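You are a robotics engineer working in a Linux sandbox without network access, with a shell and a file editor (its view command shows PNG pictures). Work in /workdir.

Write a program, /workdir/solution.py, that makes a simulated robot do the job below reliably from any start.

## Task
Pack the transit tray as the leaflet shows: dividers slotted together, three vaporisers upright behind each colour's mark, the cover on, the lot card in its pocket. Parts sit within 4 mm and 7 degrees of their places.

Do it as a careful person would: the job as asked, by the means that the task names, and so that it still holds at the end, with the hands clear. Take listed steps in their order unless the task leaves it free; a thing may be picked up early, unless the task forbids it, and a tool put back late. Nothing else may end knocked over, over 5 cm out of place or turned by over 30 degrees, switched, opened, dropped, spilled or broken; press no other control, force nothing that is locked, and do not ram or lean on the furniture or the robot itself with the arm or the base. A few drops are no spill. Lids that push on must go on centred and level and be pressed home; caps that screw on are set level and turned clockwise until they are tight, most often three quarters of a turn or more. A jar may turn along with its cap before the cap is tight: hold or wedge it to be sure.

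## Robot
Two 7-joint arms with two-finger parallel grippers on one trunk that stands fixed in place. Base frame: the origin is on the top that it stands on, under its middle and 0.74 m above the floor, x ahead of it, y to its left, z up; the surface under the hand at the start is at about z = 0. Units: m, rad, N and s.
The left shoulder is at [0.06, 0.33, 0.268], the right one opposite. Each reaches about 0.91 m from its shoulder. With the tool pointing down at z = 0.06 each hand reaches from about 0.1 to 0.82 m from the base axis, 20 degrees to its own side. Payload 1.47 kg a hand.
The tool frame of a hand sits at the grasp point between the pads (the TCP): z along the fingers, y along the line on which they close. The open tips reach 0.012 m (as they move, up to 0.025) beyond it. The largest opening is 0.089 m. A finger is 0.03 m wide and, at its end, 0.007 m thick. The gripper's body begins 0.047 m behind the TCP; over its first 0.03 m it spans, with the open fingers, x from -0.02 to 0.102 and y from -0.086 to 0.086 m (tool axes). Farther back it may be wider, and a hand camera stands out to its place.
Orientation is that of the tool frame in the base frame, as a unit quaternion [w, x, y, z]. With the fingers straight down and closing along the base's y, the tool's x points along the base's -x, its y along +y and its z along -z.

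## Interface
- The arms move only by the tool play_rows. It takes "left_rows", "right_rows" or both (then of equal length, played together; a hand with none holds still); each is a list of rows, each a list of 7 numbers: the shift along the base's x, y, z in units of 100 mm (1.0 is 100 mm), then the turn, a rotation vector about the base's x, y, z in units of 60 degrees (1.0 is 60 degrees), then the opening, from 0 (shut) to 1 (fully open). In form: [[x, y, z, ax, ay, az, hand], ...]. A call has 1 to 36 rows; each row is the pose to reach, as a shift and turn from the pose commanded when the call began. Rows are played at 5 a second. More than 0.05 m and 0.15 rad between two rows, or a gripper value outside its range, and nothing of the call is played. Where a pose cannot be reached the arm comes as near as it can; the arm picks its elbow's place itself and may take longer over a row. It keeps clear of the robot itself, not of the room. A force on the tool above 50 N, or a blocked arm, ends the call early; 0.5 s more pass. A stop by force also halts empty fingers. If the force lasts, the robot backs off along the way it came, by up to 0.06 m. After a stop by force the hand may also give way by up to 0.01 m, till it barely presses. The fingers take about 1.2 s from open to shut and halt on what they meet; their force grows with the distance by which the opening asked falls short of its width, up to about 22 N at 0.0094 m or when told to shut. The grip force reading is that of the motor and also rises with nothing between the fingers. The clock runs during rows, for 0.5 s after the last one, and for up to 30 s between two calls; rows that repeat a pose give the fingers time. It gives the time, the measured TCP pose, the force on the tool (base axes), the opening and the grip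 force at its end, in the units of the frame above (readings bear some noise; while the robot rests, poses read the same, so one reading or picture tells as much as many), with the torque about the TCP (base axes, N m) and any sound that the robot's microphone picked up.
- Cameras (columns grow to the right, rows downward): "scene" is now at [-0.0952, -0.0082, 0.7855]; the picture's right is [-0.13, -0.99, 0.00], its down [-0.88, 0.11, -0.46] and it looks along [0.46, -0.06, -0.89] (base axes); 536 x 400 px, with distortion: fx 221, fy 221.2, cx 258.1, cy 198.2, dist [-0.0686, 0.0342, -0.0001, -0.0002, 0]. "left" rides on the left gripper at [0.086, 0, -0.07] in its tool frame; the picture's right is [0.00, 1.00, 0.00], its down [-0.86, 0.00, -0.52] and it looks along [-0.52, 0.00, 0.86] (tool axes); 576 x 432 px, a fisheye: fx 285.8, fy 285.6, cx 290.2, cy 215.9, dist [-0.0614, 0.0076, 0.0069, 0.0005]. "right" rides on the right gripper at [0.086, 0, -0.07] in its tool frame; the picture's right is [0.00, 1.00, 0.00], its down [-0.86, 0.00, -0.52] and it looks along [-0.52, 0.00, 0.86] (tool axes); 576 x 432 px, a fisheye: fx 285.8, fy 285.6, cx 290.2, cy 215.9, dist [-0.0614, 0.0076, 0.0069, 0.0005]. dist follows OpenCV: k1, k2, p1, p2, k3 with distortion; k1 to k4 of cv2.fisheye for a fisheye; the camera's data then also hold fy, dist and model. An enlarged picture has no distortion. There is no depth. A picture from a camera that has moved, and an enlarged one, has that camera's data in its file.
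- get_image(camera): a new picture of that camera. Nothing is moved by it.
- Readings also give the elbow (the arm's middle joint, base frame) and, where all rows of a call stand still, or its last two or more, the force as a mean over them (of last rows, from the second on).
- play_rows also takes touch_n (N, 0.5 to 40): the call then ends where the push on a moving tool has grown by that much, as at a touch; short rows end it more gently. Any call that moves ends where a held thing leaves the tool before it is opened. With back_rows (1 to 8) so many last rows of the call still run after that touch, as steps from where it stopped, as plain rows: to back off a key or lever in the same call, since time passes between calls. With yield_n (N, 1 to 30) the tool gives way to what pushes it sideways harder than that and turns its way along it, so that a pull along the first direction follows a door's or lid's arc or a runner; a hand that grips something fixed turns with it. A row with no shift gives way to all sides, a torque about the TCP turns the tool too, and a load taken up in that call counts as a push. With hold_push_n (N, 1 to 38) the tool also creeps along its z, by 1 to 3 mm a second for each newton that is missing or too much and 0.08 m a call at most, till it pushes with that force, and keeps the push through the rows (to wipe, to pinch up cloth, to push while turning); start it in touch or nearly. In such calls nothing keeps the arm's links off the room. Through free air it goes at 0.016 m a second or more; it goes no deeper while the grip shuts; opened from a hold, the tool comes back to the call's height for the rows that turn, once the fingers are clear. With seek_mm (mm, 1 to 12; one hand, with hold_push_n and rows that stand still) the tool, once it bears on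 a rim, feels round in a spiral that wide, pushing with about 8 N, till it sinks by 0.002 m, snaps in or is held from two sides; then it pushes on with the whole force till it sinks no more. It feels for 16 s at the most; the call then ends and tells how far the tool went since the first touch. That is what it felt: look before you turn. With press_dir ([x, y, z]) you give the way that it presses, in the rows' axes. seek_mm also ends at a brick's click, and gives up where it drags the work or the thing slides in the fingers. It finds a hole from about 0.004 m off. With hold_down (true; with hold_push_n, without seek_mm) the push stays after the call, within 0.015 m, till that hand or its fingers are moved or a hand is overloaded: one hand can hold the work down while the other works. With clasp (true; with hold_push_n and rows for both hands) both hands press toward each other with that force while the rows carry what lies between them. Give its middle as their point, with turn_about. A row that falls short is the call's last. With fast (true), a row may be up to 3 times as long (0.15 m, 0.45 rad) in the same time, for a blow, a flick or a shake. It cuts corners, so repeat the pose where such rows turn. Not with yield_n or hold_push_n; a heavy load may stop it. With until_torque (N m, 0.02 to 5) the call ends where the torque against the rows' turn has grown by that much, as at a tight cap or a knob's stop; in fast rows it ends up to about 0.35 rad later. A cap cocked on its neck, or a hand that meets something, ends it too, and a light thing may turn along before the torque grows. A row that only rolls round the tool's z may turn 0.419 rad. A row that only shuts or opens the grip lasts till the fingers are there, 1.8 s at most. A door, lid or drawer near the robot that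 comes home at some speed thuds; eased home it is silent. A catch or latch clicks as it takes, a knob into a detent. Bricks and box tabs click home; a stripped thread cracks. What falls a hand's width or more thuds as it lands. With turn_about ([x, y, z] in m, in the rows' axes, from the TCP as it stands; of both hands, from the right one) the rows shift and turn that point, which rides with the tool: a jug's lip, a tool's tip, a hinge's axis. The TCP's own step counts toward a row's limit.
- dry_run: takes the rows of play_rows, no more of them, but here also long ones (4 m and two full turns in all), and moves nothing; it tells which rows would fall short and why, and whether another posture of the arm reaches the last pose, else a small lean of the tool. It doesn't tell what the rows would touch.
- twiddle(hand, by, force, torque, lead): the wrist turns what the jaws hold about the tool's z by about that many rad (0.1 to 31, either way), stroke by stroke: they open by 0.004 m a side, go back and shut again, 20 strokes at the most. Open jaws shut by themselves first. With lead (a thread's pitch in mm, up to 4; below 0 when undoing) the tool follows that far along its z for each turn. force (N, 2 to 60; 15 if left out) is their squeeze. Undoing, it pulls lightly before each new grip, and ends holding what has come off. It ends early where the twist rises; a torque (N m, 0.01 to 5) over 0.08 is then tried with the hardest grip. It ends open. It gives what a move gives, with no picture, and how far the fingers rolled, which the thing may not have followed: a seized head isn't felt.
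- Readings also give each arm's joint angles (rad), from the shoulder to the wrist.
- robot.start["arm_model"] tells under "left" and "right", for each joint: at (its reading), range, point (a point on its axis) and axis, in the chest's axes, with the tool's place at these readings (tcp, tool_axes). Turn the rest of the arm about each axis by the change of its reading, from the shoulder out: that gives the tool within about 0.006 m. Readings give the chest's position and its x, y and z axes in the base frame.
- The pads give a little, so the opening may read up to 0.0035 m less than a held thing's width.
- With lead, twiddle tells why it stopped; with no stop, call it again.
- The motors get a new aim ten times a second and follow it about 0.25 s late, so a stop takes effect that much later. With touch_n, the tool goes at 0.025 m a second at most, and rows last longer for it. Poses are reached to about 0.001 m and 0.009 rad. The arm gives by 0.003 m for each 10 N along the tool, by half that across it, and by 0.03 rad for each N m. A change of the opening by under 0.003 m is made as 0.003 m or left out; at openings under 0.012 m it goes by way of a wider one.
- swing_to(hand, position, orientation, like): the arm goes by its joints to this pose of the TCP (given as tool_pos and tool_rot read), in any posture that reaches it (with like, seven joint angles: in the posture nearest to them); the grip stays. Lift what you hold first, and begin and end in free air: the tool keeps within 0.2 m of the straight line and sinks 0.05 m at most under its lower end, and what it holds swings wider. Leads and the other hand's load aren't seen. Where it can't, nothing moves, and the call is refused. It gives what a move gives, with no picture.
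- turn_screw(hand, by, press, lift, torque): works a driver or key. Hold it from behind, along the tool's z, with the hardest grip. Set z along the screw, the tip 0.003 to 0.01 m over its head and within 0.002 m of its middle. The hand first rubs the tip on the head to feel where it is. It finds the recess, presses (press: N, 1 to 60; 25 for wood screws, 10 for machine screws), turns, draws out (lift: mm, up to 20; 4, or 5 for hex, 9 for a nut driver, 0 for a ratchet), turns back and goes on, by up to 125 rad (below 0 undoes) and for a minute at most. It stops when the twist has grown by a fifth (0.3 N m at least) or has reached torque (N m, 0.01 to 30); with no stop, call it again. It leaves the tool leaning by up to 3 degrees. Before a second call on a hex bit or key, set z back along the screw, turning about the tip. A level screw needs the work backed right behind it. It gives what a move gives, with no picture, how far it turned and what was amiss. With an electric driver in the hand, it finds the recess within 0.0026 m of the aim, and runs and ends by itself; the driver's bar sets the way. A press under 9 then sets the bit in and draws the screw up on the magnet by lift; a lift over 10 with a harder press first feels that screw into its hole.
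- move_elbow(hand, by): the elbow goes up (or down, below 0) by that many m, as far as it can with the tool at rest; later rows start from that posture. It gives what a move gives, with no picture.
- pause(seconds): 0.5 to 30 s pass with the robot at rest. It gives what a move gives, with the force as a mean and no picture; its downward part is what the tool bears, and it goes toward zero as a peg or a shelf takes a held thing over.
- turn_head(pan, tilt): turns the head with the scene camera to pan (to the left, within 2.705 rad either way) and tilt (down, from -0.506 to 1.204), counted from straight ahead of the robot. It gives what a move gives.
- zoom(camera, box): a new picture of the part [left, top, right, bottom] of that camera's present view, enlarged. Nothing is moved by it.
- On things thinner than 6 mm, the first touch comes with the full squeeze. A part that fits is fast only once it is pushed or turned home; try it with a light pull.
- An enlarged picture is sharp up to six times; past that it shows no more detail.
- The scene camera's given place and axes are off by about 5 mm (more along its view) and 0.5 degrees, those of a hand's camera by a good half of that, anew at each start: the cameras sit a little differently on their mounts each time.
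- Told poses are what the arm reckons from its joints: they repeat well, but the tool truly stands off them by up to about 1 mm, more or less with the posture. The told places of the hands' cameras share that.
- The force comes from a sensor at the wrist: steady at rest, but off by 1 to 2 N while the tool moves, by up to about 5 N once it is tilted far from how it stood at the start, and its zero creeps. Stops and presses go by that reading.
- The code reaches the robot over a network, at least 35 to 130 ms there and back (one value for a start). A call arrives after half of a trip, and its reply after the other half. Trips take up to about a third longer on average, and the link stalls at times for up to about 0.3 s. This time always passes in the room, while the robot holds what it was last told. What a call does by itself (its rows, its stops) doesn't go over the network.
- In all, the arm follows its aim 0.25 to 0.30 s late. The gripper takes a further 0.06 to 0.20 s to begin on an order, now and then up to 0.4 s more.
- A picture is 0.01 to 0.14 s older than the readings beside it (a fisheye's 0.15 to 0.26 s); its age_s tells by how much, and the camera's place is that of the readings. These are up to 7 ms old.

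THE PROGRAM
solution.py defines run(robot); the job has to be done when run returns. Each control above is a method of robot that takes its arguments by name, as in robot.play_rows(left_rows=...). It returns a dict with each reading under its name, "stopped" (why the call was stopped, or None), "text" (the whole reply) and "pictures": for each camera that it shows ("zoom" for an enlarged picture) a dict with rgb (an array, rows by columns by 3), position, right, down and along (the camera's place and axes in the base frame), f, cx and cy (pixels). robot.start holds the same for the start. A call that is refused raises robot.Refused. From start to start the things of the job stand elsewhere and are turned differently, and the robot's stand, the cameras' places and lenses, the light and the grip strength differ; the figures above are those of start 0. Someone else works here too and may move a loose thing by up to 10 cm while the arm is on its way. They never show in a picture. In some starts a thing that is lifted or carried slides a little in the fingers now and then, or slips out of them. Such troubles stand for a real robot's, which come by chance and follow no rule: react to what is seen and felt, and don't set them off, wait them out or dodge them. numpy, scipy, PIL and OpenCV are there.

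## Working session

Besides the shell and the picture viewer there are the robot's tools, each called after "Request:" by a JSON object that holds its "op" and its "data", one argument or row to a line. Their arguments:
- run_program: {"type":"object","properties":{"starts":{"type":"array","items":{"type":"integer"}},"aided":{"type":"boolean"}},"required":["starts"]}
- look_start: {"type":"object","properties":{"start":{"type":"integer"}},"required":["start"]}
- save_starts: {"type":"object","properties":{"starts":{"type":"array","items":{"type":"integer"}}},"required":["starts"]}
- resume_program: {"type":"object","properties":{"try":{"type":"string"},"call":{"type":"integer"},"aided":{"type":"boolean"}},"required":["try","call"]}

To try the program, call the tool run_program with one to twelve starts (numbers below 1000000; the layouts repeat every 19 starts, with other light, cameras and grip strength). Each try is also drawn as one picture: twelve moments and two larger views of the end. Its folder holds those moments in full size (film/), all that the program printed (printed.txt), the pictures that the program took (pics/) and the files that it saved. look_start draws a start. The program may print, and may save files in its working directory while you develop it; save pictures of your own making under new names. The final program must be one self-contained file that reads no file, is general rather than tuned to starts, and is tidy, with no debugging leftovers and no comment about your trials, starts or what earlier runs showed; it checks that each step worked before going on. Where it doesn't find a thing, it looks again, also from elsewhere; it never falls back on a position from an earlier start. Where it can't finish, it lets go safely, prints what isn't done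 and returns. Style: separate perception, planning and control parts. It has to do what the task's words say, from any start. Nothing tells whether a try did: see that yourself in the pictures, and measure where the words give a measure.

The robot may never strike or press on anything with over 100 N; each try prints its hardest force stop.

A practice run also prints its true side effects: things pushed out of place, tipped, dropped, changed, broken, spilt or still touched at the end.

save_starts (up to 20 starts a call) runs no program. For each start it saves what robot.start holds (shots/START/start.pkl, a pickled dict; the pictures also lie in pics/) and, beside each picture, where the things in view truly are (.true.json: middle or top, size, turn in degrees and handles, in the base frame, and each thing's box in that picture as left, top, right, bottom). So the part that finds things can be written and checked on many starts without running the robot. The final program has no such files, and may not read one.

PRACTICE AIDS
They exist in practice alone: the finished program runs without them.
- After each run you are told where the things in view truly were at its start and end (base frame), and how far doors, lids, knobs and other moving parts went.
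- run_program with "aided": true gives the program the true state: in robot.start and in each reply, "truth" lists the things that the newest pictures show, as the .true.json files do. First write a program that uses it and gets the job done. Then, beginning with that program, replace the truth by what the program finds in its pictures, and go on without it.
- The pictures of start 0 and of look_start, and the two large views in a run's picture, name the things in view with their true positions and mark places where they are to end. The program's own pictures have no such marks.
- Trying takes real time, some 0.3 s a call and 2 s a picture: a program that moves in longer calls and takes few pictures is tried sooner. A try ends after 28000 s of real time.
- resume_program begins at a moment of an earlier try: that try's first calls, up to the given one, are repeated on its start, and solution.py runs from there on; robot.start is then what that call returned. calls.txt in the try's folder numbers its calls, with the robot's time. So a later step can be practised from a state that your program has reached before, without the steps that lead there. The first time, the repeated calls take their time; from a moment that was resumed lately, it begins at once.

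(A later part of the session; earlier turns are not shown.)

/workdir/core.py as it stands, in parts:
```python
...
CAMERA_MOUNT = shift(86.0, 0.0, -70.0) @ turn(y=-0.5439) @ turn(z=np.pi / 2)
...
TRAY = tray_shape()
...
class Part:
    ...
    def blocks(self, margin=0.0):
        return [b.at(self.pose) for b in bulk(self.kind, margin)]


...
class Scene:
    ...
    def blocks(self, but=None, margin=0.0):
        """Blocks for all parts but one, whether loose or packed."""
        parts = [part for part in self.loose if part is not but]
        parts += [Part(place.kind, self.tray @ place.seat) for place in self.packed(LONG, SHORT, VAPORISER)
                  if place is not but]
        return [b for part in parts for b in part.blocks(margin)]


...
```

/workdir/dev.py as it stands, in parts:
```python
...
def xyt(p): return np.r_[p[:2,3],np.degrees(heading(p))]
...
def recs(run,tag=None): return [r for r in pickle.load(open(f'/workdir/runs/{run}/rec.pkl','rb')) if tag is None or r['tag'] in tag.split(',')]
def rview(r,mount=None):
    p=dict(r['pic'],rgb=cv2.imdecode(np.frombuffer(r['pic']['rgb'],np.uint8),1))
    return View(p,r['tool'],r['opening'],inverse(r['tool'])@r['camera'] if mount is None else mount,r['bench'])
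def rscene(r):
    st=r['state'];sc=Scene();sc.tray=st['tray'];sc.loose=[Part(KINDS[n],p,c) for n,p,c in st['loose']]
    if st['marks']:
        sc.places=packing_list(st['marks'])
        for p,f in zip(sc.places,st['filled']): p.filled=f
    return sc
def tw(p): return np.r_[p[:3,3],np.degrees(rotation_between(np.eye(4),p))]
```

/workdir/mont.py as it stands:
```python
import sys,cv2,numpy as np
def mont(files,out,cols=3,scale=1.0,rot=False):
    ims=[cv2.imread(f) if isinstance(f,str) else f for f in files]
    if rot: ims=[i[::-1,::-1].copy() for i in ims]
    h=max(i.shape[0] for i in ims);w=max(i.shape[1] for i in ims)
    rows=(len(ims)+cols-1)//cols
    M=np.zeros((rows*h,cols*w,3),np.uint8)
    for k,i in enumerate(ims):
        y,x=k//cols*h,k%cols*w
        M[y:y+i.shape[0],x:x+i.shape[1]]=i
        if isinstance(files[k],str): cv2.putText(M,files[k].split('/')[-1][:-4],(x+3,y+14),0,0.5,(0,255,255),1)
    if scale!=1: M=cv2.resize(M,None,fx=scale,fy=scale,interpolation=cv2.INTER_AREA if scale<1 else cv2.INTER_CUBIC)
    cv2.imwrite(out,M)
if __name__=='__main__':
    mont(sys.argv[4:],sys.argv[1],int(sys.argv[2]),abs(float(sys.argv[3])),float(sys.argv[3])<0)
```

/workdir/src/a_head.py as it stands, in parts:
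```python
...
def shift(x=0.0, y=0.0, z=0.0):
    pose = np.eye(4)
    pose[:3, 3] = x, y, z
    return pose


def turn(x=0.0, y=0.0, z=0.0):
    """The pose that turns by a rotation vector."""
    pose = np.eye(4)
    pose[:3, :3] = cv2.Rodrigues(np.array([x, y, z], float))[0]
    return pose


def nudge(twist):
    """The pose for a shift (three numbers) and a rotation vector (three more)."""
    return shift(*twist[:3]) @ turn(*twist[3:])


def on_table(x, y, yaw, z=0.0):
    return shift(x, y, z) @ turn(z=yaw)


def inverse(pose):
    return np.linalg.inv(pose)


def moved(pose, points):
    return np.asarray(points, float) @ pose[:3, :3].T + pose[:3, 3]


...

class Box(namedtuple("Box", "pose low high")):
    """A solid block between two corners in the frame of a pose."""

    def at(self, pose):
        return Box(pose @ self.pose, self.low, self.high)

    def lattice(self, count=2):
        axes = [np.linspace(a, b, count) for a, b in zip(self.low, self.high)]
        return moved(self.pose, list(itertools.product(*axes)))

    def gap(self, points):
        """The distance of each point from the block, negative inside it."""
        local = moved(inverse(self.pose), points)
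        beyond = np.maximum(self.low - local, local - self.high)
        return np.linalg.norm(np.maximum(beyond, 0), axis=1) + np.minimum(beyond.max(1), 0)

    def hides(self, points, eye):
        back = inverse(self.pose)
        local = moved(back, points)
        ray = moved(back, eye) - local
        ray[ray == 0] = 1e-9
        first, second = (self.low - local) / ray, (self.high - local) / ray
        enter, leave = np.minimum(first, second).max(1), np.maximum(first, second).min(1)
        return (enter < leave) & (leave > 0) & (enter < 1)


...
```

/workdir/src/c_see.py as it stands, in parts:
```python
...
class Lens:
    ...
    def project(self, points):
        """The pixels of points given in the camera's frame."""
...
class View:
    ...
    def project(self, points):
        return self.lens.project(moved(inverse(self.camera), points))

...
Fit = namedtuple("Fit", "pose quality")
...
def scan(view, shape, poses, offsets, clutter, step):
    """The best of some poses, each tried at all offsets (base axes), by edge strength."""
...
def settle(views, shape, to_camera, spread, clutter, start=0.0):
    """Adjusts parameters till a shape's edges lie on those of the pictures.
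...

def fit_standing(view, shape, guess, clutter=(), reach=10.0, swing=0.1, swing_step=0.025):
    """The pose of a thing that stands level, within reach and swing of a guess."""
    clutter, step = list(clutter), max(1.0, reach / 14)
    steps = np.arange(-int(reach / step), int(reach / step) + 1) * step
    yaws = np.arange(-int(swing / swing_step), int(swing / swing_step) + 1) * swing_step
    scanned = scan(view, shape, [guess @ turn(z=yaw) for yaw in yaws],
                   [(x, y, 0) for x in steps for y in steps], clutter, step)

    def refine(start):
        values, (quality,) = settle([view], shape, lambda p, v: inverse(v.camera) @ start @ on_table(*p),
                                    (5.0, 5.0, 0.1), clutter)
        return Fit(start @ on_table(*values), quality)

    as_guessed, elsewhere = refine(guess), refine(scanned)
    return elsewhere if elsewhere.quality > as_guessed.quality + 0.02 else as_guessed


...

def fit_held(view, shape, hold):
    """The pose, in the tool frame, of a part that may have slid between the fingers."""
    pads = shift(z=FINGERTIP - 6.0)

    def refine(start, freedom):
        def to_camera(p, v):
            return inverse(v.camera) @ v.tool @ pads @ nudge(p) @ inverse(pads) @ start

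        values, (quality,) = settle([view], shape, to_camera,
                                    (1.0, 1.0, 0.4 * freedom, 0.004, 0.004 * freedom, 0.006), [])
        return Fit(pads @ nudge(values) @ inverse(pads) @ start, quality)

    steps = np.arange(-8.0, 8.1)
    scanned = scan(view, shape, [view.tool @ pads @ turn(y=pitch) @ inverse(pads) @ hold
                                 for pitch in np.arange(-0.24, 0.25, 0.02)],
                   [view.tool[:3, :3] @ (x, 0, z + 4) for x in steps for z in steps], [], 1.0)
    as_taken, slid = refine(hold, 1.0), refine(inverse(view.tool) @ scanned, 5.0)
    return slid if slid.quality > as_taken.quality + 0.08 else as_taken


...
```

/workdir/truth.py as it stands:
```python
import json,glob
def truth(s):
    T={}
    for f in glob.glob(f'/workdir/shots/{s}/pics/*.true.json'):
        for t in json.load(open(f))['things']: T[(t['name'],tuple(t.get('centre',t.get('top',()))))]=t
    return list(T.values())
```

```bash
cd /workdir && ls runs/009_start15 | head -30; ls runs; cat runs/009_start15/log.txt | cut -c1-170 | head -150; nproc; free -g
```

```text
calls.txt
film
film.png
log.txt
o0054_cal2.jpg
o0054_cal3.jpg
o0054_cal4.jpg
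o0054_cal5.jpg
o0062_examine7.jpg
o0069_sight8.jpg
o0075_confirm9.jpg
o0083_examine11.jpg
o0090_sight12.jpg
o0096_confirm13.jpg
o0104_examine15.jpg
o0111_sight16.jpg
o0121_confirm17.jpg
o0129_examine19.jpg
o0136_sight20.jpg
o0141_sight21.jpg
o0146_sight22.jpg
o0151_sight23.jpg
o0161_confirm24.jpg
o0169_examine26.jpg
o0176_sight27.jpg
o0181_sight28.jpg
o0191_confirm29.jpg
o0199_examine31.jpg
o0206_sight32.jpg
o0212_confirm33.jpg
002_start1
003_start0
004_start0
005_start0
006_start0
006_start1
006_start13
006_start14
006_start15
006_start16
006_start17
006_start3
006_start4
006_start5
006_start6
006_start9
007_start15
008_start0
008_start15
009_start0
009_start15
009_start4
[  54   73.2] calibrate right 4 mount [ 2.8 -3.7 -2.3  0.  -0.2 -0.2] tray [ 245.  -289.  -105.5] q 0.74
[  54   73.2] marks ['pink', 'orange', 'white', 'teal'] 0.99995834
[  54   73.2] ===== long divider
[  62   81.5] examine  long divider [ 369.6 -245.9  -74.7] moved [ 5.3 -3.8  1.3] q 0.93
[  65   89.6] gripped 2.4 24.3 [-0.1 -0.4 -0.3]
[  69   94.4] sight hold [ 0.   0.6  0.1 -0.1  0.1 -0. ] q 0.84 tray [-0.3  0.1 -0. ] q 0.80
[  71  104.1] lowered True 0.2 [0.5 0.3 0.9] 2.4 off [ 0.8 -0.1  0. ]
[  75  108.2] confirm [ 0.1 -0.2 -0. ] q 0.91
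[  75  108.2] ===== long divider
[  83  115.8] examine  long divider [ 392.9 -239.7  -74.7] moved [ 5.3 -3.5  1.3] q 0.87
[  86  124.1] gripped 2.4 24.6 [ 0.5  0.  -0.2]
[  90  129.3] sight hold [ 0.1  0.6  0.1 -0.1 -0.  -0. ] q 0.92 tray [ 0. -0.  0.] q 0.83
[  92  140.0] lowered True 0.6 [-0.1 -0.4  0.9] 2.4 off [0.5 0.4 0. ]
[  96  143.6] confirm [-0.  -0.1  0. ] q 0.92
[  96  143.6] ===== short divider
[ 104  152.5] examine  short divider [ 415.4 -233.6  -74.7] moved [ 4.5 -3.2  1.3] q 0.95
[ 107  160.7] gripped 2.4 24.3 [0.4 0.  0. ]
[ 111  166.7] sight hold [-0.4 -0.7  0.   0.1  0.   0. ] q 0.85 tray [ 0.  -0.3  0.1] q 0.84
[ 113  177.5] lowered False -0.3 [ 0.  -0.6  0.1] 2.4 off [ 0.2 -0.6 -0.3]
[ 118  190.2] pressed True 0.0 [0.9 0.3 0.9]
[ 121  192.8] confirm [-0.  -0.3 -0.1] q 1.00
[ 121  192.8] ===== short divider
[ 129  201.0] examine  short divider [ 438.2 -227.3  -74.7] moved [ 4.1 -2.7  1.3] q 0.95
[ 132  209.0] gripped 2.4 24.7 [ 0.4 -0.1  0.2]
[ 136  215.1] sight hold [-0.7 -0.7  0.   0.1  0.   0. ] q 0.94 tray [ 0.2  0.2 -0. ] q 0.74
[ 138  223.6] lowered True 18.3 [-0.4  0.1  0.2] 2.4 off [ 0.1 -0.1  0. ]
[ 141  225.7] sight hold [-0.7 -0.7  0.   0.   0.   0. ] q 0.92 tray [0.1 0.1 0.1] q 0.95
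[ 143  231.1] lowered True 18.4 [-0.9  0.1  0.2] 2.4 off [0.7 0.4 0. ]
[ 146  233.1] sight hold [-0.7 -0.7  0.1  0.   0.  -0. ] q 0.92 tray [ 0.2  0.1 -0. ] q 0.95
[ 148  238.6] lowered True 19.3 [ 0.2 -0.4 -0.6] 2.4 off [-0.1  0.1  0. ]
[ 151  240.6] sight hold [-0.7 -0.7  0.1 -0.  -0.  -0. ] q 0.92 tray [-0.2 -0.1 -0. ] q 0.94
[ 153  248.3] lowered False 0.8 [ 0.3  0.2 -0.1] 2.4 off [0.2 0.3 0.8]
[ 158  260.9] pressed True 0.1 [ 0.1 -0.1  0.8]
[ 161  263.5] confirm [-0.6  0.  -0.1] q 1.00
[ 161  263.5] ===== short divider
[ 169  271.8] examine  short divider [ 461.1 -221.1  -74.7] moved [ 3.7 -2.3  1.3] q 0.97
[ 172  280.0] gripped 2.4 23.8 [0.7 0.6 0.1]
[ 176  286.0] sight hold [-0.2 -0.7 -0.   0.1  0.   0.1] q 0.84 tray [ 0.1  0.8 -0.1] q 0.72
[ 178  294.5] lowered True 19.0 [0.1 0.5 0.6] 2.4 off [-0.2  0.2 -0. ]
[ 181  296.5] sight hold [-0.2 -0.7 -0.  -0.   0.  -0. ] q 0.89 tray [-0.4 -1.   0. ] q 0.90
[ 183  304.1] lowered False 0.4 [ 0.6  0.1 -0.1] 2.4 off [ 0.1 -0.1  0.4]
[ 188  316.1] pressed True 0.1 [ 0.6 -0.1  0.6]
[ 191  318.7] confirm [-0.4 -0.3 -0. ] q 1.00
[ 191  318.7] ===== pink vaporiser
[ 199  327.9] examine pink vaporiser [375.  -36.   96.5] moved [ 2.5 -3.5 -3.5] q 0.96
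[ 202  333.7] gripped 10.9 27.5 [ 0.3  0.4 -0.5]
[ 206  339.3] sight hold [ 0.2 -0.3  0.1 -0.5  0.1  0.1] q 0.85 tray [ 0.8  0.1 -0. ] q 0.78
[ 208  350.2] lowered True 0.6 [ 0.3  0.3 -0.1] 10.9 off [0.6 0.  0. ]
[ 212  353.6] confirm [-0.1  0.1  0.4] q 0.96
[ 212  353.6] ===== pink vaporiser
[ 220  362.9] examine pink vaporiser [138.1  23.6  54.7] moved [ 3.1 -3.9  4.7] q 0.91
[ 223  368.8] gripped 10.9 27.3 [ 0.7  0.1 -0.3]
[ 227  375.0] sight hold [-0.2 -0.   0.2  0.4 -0.1  0.1] q 0.96 tray [-0.5 -0.3  0. ] q 0.77
[ 229  385.8] lowered True 0.2 [0.4 0.4 0.3] 10.9 off [0.6 0.3 0. ]
[ 233  389.4] confirm [-0.4  0.7  0.7] q 0.89
[ 233  389.4] ===== pink vaporiser
[ 241  398.2] examine pink vaporiser [451.6  42.8  49.7] moved [ 4.1 -2.2  9.7] q 0.92
[ 244  404.3] gripped 10.9 28.0 [ 0.1  0.3 -0.1]
[ 248  410.7] sight hold [-0.4 -0.2  0.2  0.3 -0.1  0. ] q 0.96 tray [-0.2 -0.1 -0.1] q 0.75
[ 250  421.3] lowered True 0.5 [0.2 0.2 0.2] 10.9 off [0.6 0.  0. ]
[ 254  424.9] confirm [-0.1  0.3  0.5] q 0.91
[ 254  424.9] ===== orange vaporiser
[ 262  434.5] examine orange vaporiser [225.6 -26.5  93.4] moved [ 3.1 -4.  -6.6] q 0.90
[ 265  440.6] gripped 10.9 28.3 [ 0.2  0.6 -0.3]
[ 269  446.2] sight hold [ 0.5 -0.6 -0.   0.1 -0.1  0. ] q 0.94 tray [0.  0.1 0.1] q 0.74
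[ 271  457.2] lowered True 0.7 [0.4 0.4 0.4] 10.9 off [ 0.7 -0.   0. ]
[ 275  460.6] confirm [0.1 0.8 0.6] q 0.81
[ 275  460.6] ===== orange vaporiser
[ 283  468.3] examine orange vaporiser [ 216.  -117.3  104.5] moved [ 3.5 -4.8  4.5] q 0.94
[ 286  474.2] gripped 10.9 28.1 [ 0.1  0.4 -0.4]
[ 290  479.4] sight hold [ 0.2 -0.5  0.   0.1 -0.1  0. ] q 0.94 tray [-0.  -0.4 -0. ] q 0.75
[ 292  489.9] lowered False 0.4 [-0.4  0.8  4.2] 10.9 off [0.9 0.2 2.9]
[ 296  493.7] confirm [-0.1  0.9 -0.1] q 0.93
[ 296  493.7] ===== orange vaporiser
[ 304  504.1] examine orange vaporiser [479.4 -83.8 115.6] moved [ 4.4 -3.8  5.6] q 0.93
[ 307  509.9] gripped 10.9 28.1 [ 0.5  0.8 -0.5]
[ 311  516.1] sight hold [-0.2  0.   0.   0.4 -0.1  0.1] q 0.96 tray [-0.2  0.3 -0.1] q 0.70
[ 313  527.1] lowered True 0.6 [0.3 0.5 0.2] 10.9 off [0.7 0.5 0. ]
[ 317  530.7] confirm [ 0.8 -0.1  0.5] q 0.91
[ 317  530.7] ===== white vaporiser
[ 325  539.7] examine white vaporiser [ 362.1 -110.1  110.2] moved [ 4.6 -2.6 10.2] q 0.77
[ 328  545.6] gripped 10.9 28.2 [ 0.6  0.6 -0.3]
[ 332  551.2] sight hold [ 0.1  0.   0.1  0.2 -0.1  0.1] q 0.46 tray [-0.1 -0.2  0.2] q 0.77
[ 334  561.7] lowered False 0.4 [ 0.3 -0.5  3.3] 10.9 off [-0.2  0.8  2.9]
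[ 338  565.5] confirm [ 0.3 -0.3 -0.1] q 0.91
[ 338  565.5] ===== white vaporiser
[ 346  574.7] examine white vaporiser [ 414.5 -115.2   98.5] moved [ 4.5 -2.7 -1.5] q 0.89
[ 349  580.8] gripped 10.9 27.3 [ 0.3  0.4 -0.5]
[ 353  587.0] sight hold [-0.3 -0.3 -0.   0.2 -0.   0.1] q 0.90 tray [-0.1 -0.2 -0.1] q 0.74
[ 355  597.8] lowered True 0.7 [-0.3  0.5  0.2] 10.9 off [ 0.7 -0.1  0. ]
[ 359  601.2] confirm [0.6 1.1 0.5] q 0.88
[ 359  601.2] ===== white vaporiser
[ 367  611.2] examine white vaporiser [280.9 -42.4  79.7] moved [ 3.4 -2.4  9.7] q 0.79
[ 370  617.3] gripped 10.9 28.4 [ 0.8  0.2 -0.2]
[ 374  623.1] sight hold [ 0.4  0.1  0.1  0.4 -0.1  0.1] q 0.88 tray [ 0.1  0.3 -0. ] q 0.86
[ 376  633.9] lowered True 0.4 [0.7 0.5 0.2] 10.9 off [0.4 0.2 0. ]
[ 380  637.3] confirm [-0.5  0.3 -0. ] q 0.89
[ 380  637.3] ===== teal vaporiser
[ 388  648.1] examine teal vaporiser [388.6  64.4  58.4] moved [ 3.6 -3.1 -1.6] q 0.90
[ 391  653.9] gripped 10.9 27.2 [ 0.4  0.4 -0.3]
[ 395  661.1] sight hold [-0.  -0.5  0.1  0.1 -0.1  0. ] q 0.72 tray [-0.5 -0.4  0.1] q 0.84
[ 397  671.8] lowered True 0.3 [ 0.2  0.3 -0.1] 10.9 off [0.4 0.5 0. ]
[ 401  675.4] confirm [-0.4 -0.3  0.7] q 0.91
[ 401  675.4] ===== teal vaporiser
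[ 409  685.2] examine teal vaporiser [ 314.1 -134.4  101.9] moved [ 4.1 -1.9  1.9] q 0.89
[ 412  691.1] gripped 10.9 27.9 [0.4 0.6 0. ]
[ 416  696.7] sight hold [-0.1 -0.4  0.   0.1 -0.1 -0. ] q 0.74 tray [ 0.3  0.2 -0.2] q 0.80
[ 418  707.3] lowered True 0.4 [0.3 0.6 0.3] 10.9 off [ 0.3 -0.1  0. ]
[ 422  710.7] confirm [-0.1 -0.3 -0. ] q 0.93
[ 422  710.7] ===== teal vaporiser
[ 430  719.3] examine teal vaporiser [227.5  50.6  94. ] moved [ 2.5 -1.9 -6. ] q 0.89
[ 433  725.1] gripped 10.9 28.0 [ 0.2  0.4 -0.2]
[ 437  731.9] sight hold [ 0.1 -0.6  0.   0.1 -0.1  0. ] q 0.69 tray [-0.2  0.2  0.1] q 0.93
[ 439  742.6] lowered True 0.1 [0.1 0.4 0.4] 10.9 off [0.5 0.2 0. ]
[ 443  746.2] confirm [0.1 0.  0.7] q 0.93
[ 443  746.2] ===== cover
[ 451  754.6] examine  cover [ 242.9 -523.8    3.8] moved [ 5.4 -1.3 -0.2] q 0.82
[ 454  760.6] gripped 16.0 27.6 [ 0.5  0.3 -0.4]
[ 458  767.2] sight hold [ 0.5 -0.4  0.4  0.1 -0.1  0. ] q 0.59 tray [-2.6 -0.4 -0.2] q 0.41
[ 460  775.8] lowered True 1.8 [-0.5 -2.8 -1.8] 16.0 off [ 0.3 -1.3  0. ]
[ 464  779.2] confirm [2.2 0.2 0.1] q 0.62
[ 464  779.2] ===== lot card
[ 472  789.3] examine  lot card [ 483.7 -215.2  -74.8] moved [ 3.  -2.2  1.2] q 0.95
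[ 475  797.2] gripped 2.4 24.9 [0.8 0.5 0.2]
[ 479  803.8] sight hold [-0.1 -0.5  0.   0.1 -0.   0. ] q 0.90 tray [3.2 0.5 0.2] q 0.56
[ 481  811.9] lowered False -0.2 [0.3 0.  0.1] 2.4 off [ 0.1 -0.4 -0.3]
[ 490  823.0] card
[ 492  830.6] tipped False [ 0.3  0.6 -0.3]
[ 495  832.6] card
[ 498  839.0] pressed True -0.1 [0.2 0.9 0.8]
[ 502  842.4] confirm [0.1 0.1 0. ] q 0.95
[ 502  842.4] end; real 1432 s
2
               total        used        free      shared  buff/cache   available
Mem:               3           0           3           0           0           3
Swap:              0           0           0
```

View /workdir/runs/009_start15/film.png

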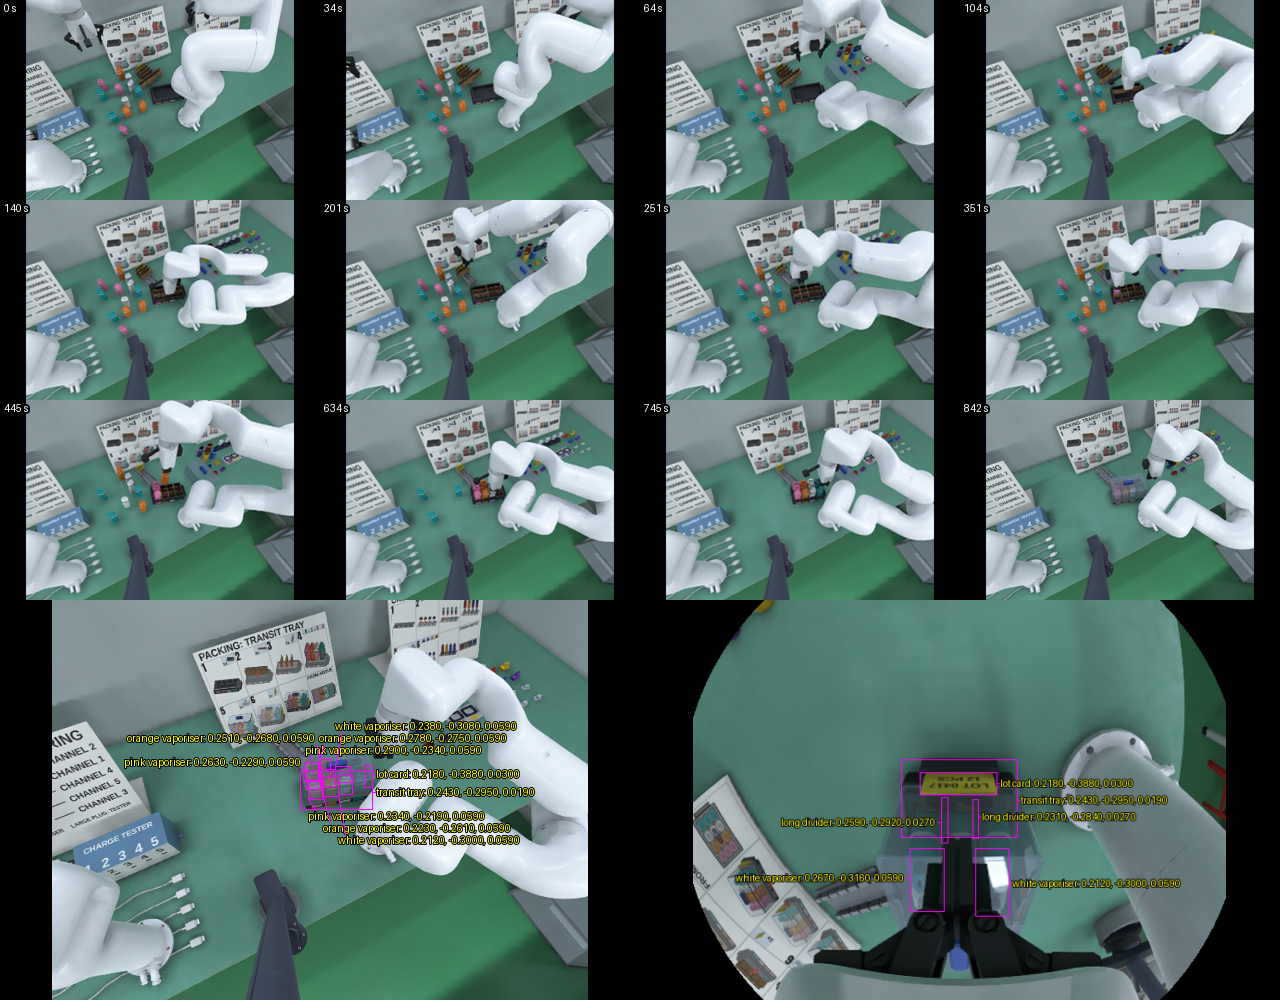

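```bash
cd /workdir && cat > /tmp/e.py <<'EOF'
import re
p='src/c_see.py';s=open(p).read()
old=s[s.index("def fit_standing("):s.index("def fit_held(")]
new='''def fit_standing(view, shape, guess, clutter=(), reach=10.0, swing=0.1, swing_step=0.025, lift=0.0):
    """The pose of a thing that stands level, within reach, swing and lift of a guess."""
    clutter, step = list(clutter), max(1.0, reach / 14)
    scanned = scan(view, shape, [guess @ turn(z=yaw) for yaw in around(swing, swing_step)],
                   list(itertools.product(around(reach, step), around(reach, step), around(lift, 3.0))),
                   clutter, step)

    def refine(start):
        values, (quality,) = settle([view], shape, lambda p, v: inverse(v.camera) @ start @ on_table(*p),
                                    (5.0, 5.0, 0.1, lift + 1e-3), clutter)
        return Fit(start @ on_table(*values), quality)

    as_guessed, elsewhere = refine(guess), refine(scanned)
    return elsewhere if elsewhere.quality > as_guessed.quality + 0.02 else as_guessed


def fit_mount(views, poses, shape, clutter):
    """A camera's mount and the pose of a thing on the bench, from views at several turns of the hand.

    poses tells where the thing seems to stand in each view by itself.
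    """
    spread = np.array([9, 9, 0.1, 3, 3, 6, 0.005, 0.005, 0.005])
    points = shape.points[::20]
    first = shift(z=-poses[0][2, 3]) @ poses[0]

    def to_camera(p, view):
        return inverse(view.tool @ CAMERA_MOUNT @ nudge(p[3:])) @ first @ on_table(*p[:3])

    def misses(p):
        return np.concatenate([p / spread] + [
            (view.lens.project(moved(to_camera(p, view), points)) - view.project(moved(pose, points))).ravel() / 6
            for view, pose in zip(views, poses)])

    start = least_squares(misses, np.zeros(9), x_scale=spread).x
    values, quality = settle(views, shape, to_camera, spread, clutter, start)
    return CAMERA_MOUNT @ nudge(values[3:]), Fit(first @ on_table(*values[:3]), min(quality))


'''
s=s.replace(old,new)
open(p,'w').write(s)
p='src/a_head.py';s=open(p).read()
s=s.replace('''class Box(''','''def around(reach, step):
    """Evenly spaced values from -reach to reach."""
    return np.arange(-int(reach / step), int(reach / step) + 1) * step


class Box(''')
open(p,'w').write(s)
EOF
python3 /tmp/e.py
cat > t14.py <<'EOF'
from dev import *
from truth import truth
for run in sys.argv[1:]:
    R=recs(run,'cal');s=int(run.split('start')[1])%19
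    T=[t for t in truth(s) if 'tray' in t['name']][0];print(run,np.array(T['centre'])*1e3,T['yaw'])
    for i in range(0,len(R),4):
        rr=R[i:i+4];sc=rscene(rr[0]);V=[rview(r,CAMERA_MOUNT) for r in rr];cl=sc.blocks(margin=2.)
        t0=time.time();F=[fit_standing(v,TRAY,sc.tray,cl,16.,lift=12.) for v in V]
        for f in F: print('  ',xyt(f.pose),'z %.1f q %.2f'%(f.pose[2,3],f.quality))
        m,f=fit_mount(V,[f.pose for f in F],TRAY,cl);print(tw(inverse(CAMERA_MOUNT)@m),xyt(f.pose),'q %.2f'%f.quality,'%.1fs'%(time.time()-t0))
EOF
python3 t14.py 009_start4 009_start15 009_start0; python3 -c "
from truth import truth
print([round([t for t in truth(s) if 'tray' in t['name']][0]['centre'][2]*1e3,1) for s in range(19)])"
```

```text
009_start4 [229. -43.  19.] -93.0
   [233.19 -34.46 -92.98] z -6.1 q 0.77
   [227.13 -31.59 -92.92] z -5.9 q 0.71
   [223.73 -37.37 -92.86] z -6.5 q 0.78
   [229.72 -40.46 -92.92] z -6.3 q 0.79
[-2.04 -0.85 -7.68 -0.03  0.08  0.09] [228.46 -35.88 -92.96] q 0.72 4.0s
009_start15 [ 244. -296.   19.] -106.0
   [ 247.03 -293.33 -105.62] z -0.3 q 0.83
   [ 247.6  -284.96 -105.61] z 0.0 q 0.78
   [ 240.96 -286.18 -105.6 ] z 0.1 q 0.83
   [ 242.75 -293.13 -105.59] z 0.2 q 0.87
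[ 2.98 -3.74 -2.34  0.03 -0.23 -0.24] [ 245.06 -289.01 -105.48] q 0.72 3.8s
009_start0 [286. -68.  19.] -86.0
   [285.81 -63.15 -86.58] z 1.0 q 0.87
   [287.99 -61.32 -86.59] z 1.0 q 0.83
   [285.84 -59.26 -86.52] z 0.7 q 0.87
   [283.53 -61.27 -86.59] z 0.7 q 0.87
[ 0.69 -0.44  0.75 -0.02  0.25  0.1 ] [285.79 -61.23 -86.56] q 0.78 3.7s
   [286.58 -59.16 -86.14] z -0.6 q 0.87
   [283.87 -59.48 -86.09] z -0.5 q 0.84
   [283.73 -62.34 -86.08] z -0.7 q 0.89
   [286.78 -62.09 -86.11] z -0.6 q 0.89
[-1.58 -1.   -1.26 -0.01  0.02  0.08] [285.26 -60.73 -86.17] q 0.79 3.3s
[19.0, 19.0, 19.0, 19.0, 19.0, 19.0, 19.0, 19.0, 19.0, 19.0, 19.0, 19.0, 19.0, 19.0, 19.0, 19.0, 19.0, 19.0, 19.0]
```

```bash
cd /workdir && grep -n -i "refus\|STOP\|calib\|lowered\|=====" runs/009_start0/log.txt | cut -c1-230 | head -60; cat t8.py; cat truth.py
```

```text
1:[  53   71.5] calibrate left 4 mount [ 0.7 -0.4  0.7 -0.   0.2  0.1] tray [285.8 -61.2 -86.6] q 0.79
3:[  53   71.5] ===== long divider
7:[  70  105.3] lowered False 0.5 [-1.3  2.5  6.3] 2.3 off [ 0.4 -0.1  3. ]
9:[  74  110.0] ===== long divider
13:[  91  140.2] lowered False 0.5 [-1.3  2.7  6.9] 2.3 off [0.2 0.2 3. ]
15:[  95  144.3] ===== short divider
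19:[ 112  181.3] lowered False -0.1 [ 0.1 -0.2 -0.3] 2.3 off [-0.2 -0.2 -0.1]
22:[ 120  196.2] ===== short divider
26:[ 137  231.7] lowered False -0.0 [ 0.  -0.1 -0.2] 2.3 off [ 0.2 -0.  -0. ]
29:[ 145  247.5] ===== short divider
33:[ 162  283.6] lowered False 0.2 [ 0.1 -0.4  0. ] 2.3 off [0.1 0.  0.2]
36:[ 170  298.6] ===== pink vaporiser
40:[ 187  330.1] lowered False 0.3 [-0.8  1.1  4.5] 10.8 off [ 0.6 -0.4  2.8]
42:[ 191  334.2] ===== pink vaporiser
43:[ 217  370.9] calibrate right 4 mount [-1.5 -1.  -1.3 -0.   0.   0.1] tray [285.3 -60.7 -86.2] q 0.80
44:[ 219  372.6] REFUSED swing_to it found no way there; nothing moved
45:[ 219  372.6] refused right cost 0.6 w 10.6 grasp [122.5 180.   50. ] tilt 0 it found no way there; nothing moved
47:[ 231  391.1] REFUSED swing_to it found no way there; nothing moved
48:[ 231  391.1] refused right cost 0.6 w 10.6 grasp [120.3 175.9  66.1] tilt 0 it found no way there; nothing moved
52:[ 246  420.4] lowered True 0.8 [ 0.  -0.1  0.9] 10.8 off [ 0.4 -0.2  0. ]
54:[ 250  424.3] ===== pink vaporiser
59:[ 273  468.2] lowered True 0.3 [0.1 0.3 0.7] 10.8 off [ 0.3 -0.1  0. ]
61:[ 277  472.1] ===== orange vaporiser
65:[ 294  505.2] lowered True 0.4 [-0.1 -0.1  0.6] 10.8 off [ 0.2 -0.3  0. ]
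67:[ 298  508.8] ===== orange vaporiser
71:[ 315  540.6] lowered True 0.5 [-0.5 -0.1  0.7] 10.8 off [ 0.5 -0.2  0. ]
73:[ 319  544.1] ===== orange vaporiser
77:[ 336  575.1] lowered True 0.6 [-0.1 -0.2  0.5] 10.8 off [ 0.5 -0.3  0. ]
79:[ 340  578.7] ===== white vaporiser
83:[ 357  610.0] lowered True 0.6 [-0.2 -0.2  0.4] 10.8 off [ 0.4 -0.2  0. ]
85:[ 361  613.6] ===== white vaporiser
89:[ 378  646.0] lowered True 0.7 [-0.2 -0.6  0.3] 10.8 off [ 0.3 -0.2  0. ]
91:[ 382  649.8] ===== white vaporiser
92:[ 387  661.0] STOP play_rows stopped in row 6 (right hand): the force on the tool passed its limit at 50 N (the readings are from after the stop); the commanded pose is now the measured one
119:    raise Setback(f"the {self.side} arm was held up: {stopped}")
120:<run_path>.Setback: the right arm was held up: stopped in row 6 (right hand): the force on the tool passed its limit at 50 N (the readings are from after the stop); the commanded pose is now the measured one
from dev import *
from truth import truth
for s in range(19):
    st=pickle.load(open(f'shots/{s}/start.pkl','rb'));M=[ArmModel(st,x) for x in('left','right')];T=truth(s);sc=Scene()
    K={k.name:k for k in(LONG,SHORT,CARD,VAPORISER)}
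    for t in T:
        p=on_table(t['centre'][0]*1e3,t['centre'][1]*1e3,np.radians(t['yaw']))
        if 'tray' in t['name']: sc.tray=p@shift(-7)
        elif 'vapor' in t['name']: sc.loose.append(Part(VAPORISER,p,t['name'].split()[0]))
        elif t['name'] in K: sc.loose.append(Part(K[t['name']],shift(z=3.9)@p))
    sc.loose.sort(key=lambda p:p.pose[0,3]);sc.places=packing_list(COLOURS);out=[];busy='right';t0=time.time()
    for pl in sc.places:
        part=next((p for p in sc.loose if p.kind is pl.kind and p.colour==pl.colour),None)
        if part is None: continue
        R=routes(M,sc,part,pl,busy);sc.loose.remove(part)
        if not R: out.append('NONE(%s)'%pl);continue
        r=R[0];busy=r.side;tl=np.degrees(np.arccos(min(1,-r.grasp[2,2])))
        out.append('%s%.1f%s%s'%(r.side[0],r.cost,'W' if r.width>20 else '','p%.0f'%tl if tl>1 else ''))
    print(s,' '.join(out),'| cal',[[len(c) for c in tray_viewpoints(m,sc)] for m in M],'%.0fs'%(time.time()-t0))
import json,glob
def truth(s):
    T={}
    for f in glob.glob(f'/workdir/shots/{s}/pics/*.true.json'):
        for t in json.load(open(f))['things']: T[(t['name'],tuple(t.get('centre',t.get('top',()))))]=t
    return list(T.values())
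```

```bash
cd /workdir && python3 mont.py v/a.png 3 0.75 runs/009_start15/o0458_sight*.jpg runs/009_start15/o0464_confirm*.jpg runs/009_start15/o0479_sight*.jpg runs/009_start15/o0141_sight*.jpg runs/009_start15/o0332_sight*.jpg runs/009_start15/o0502_confirm*.jpg
```

```text
(no output)
```

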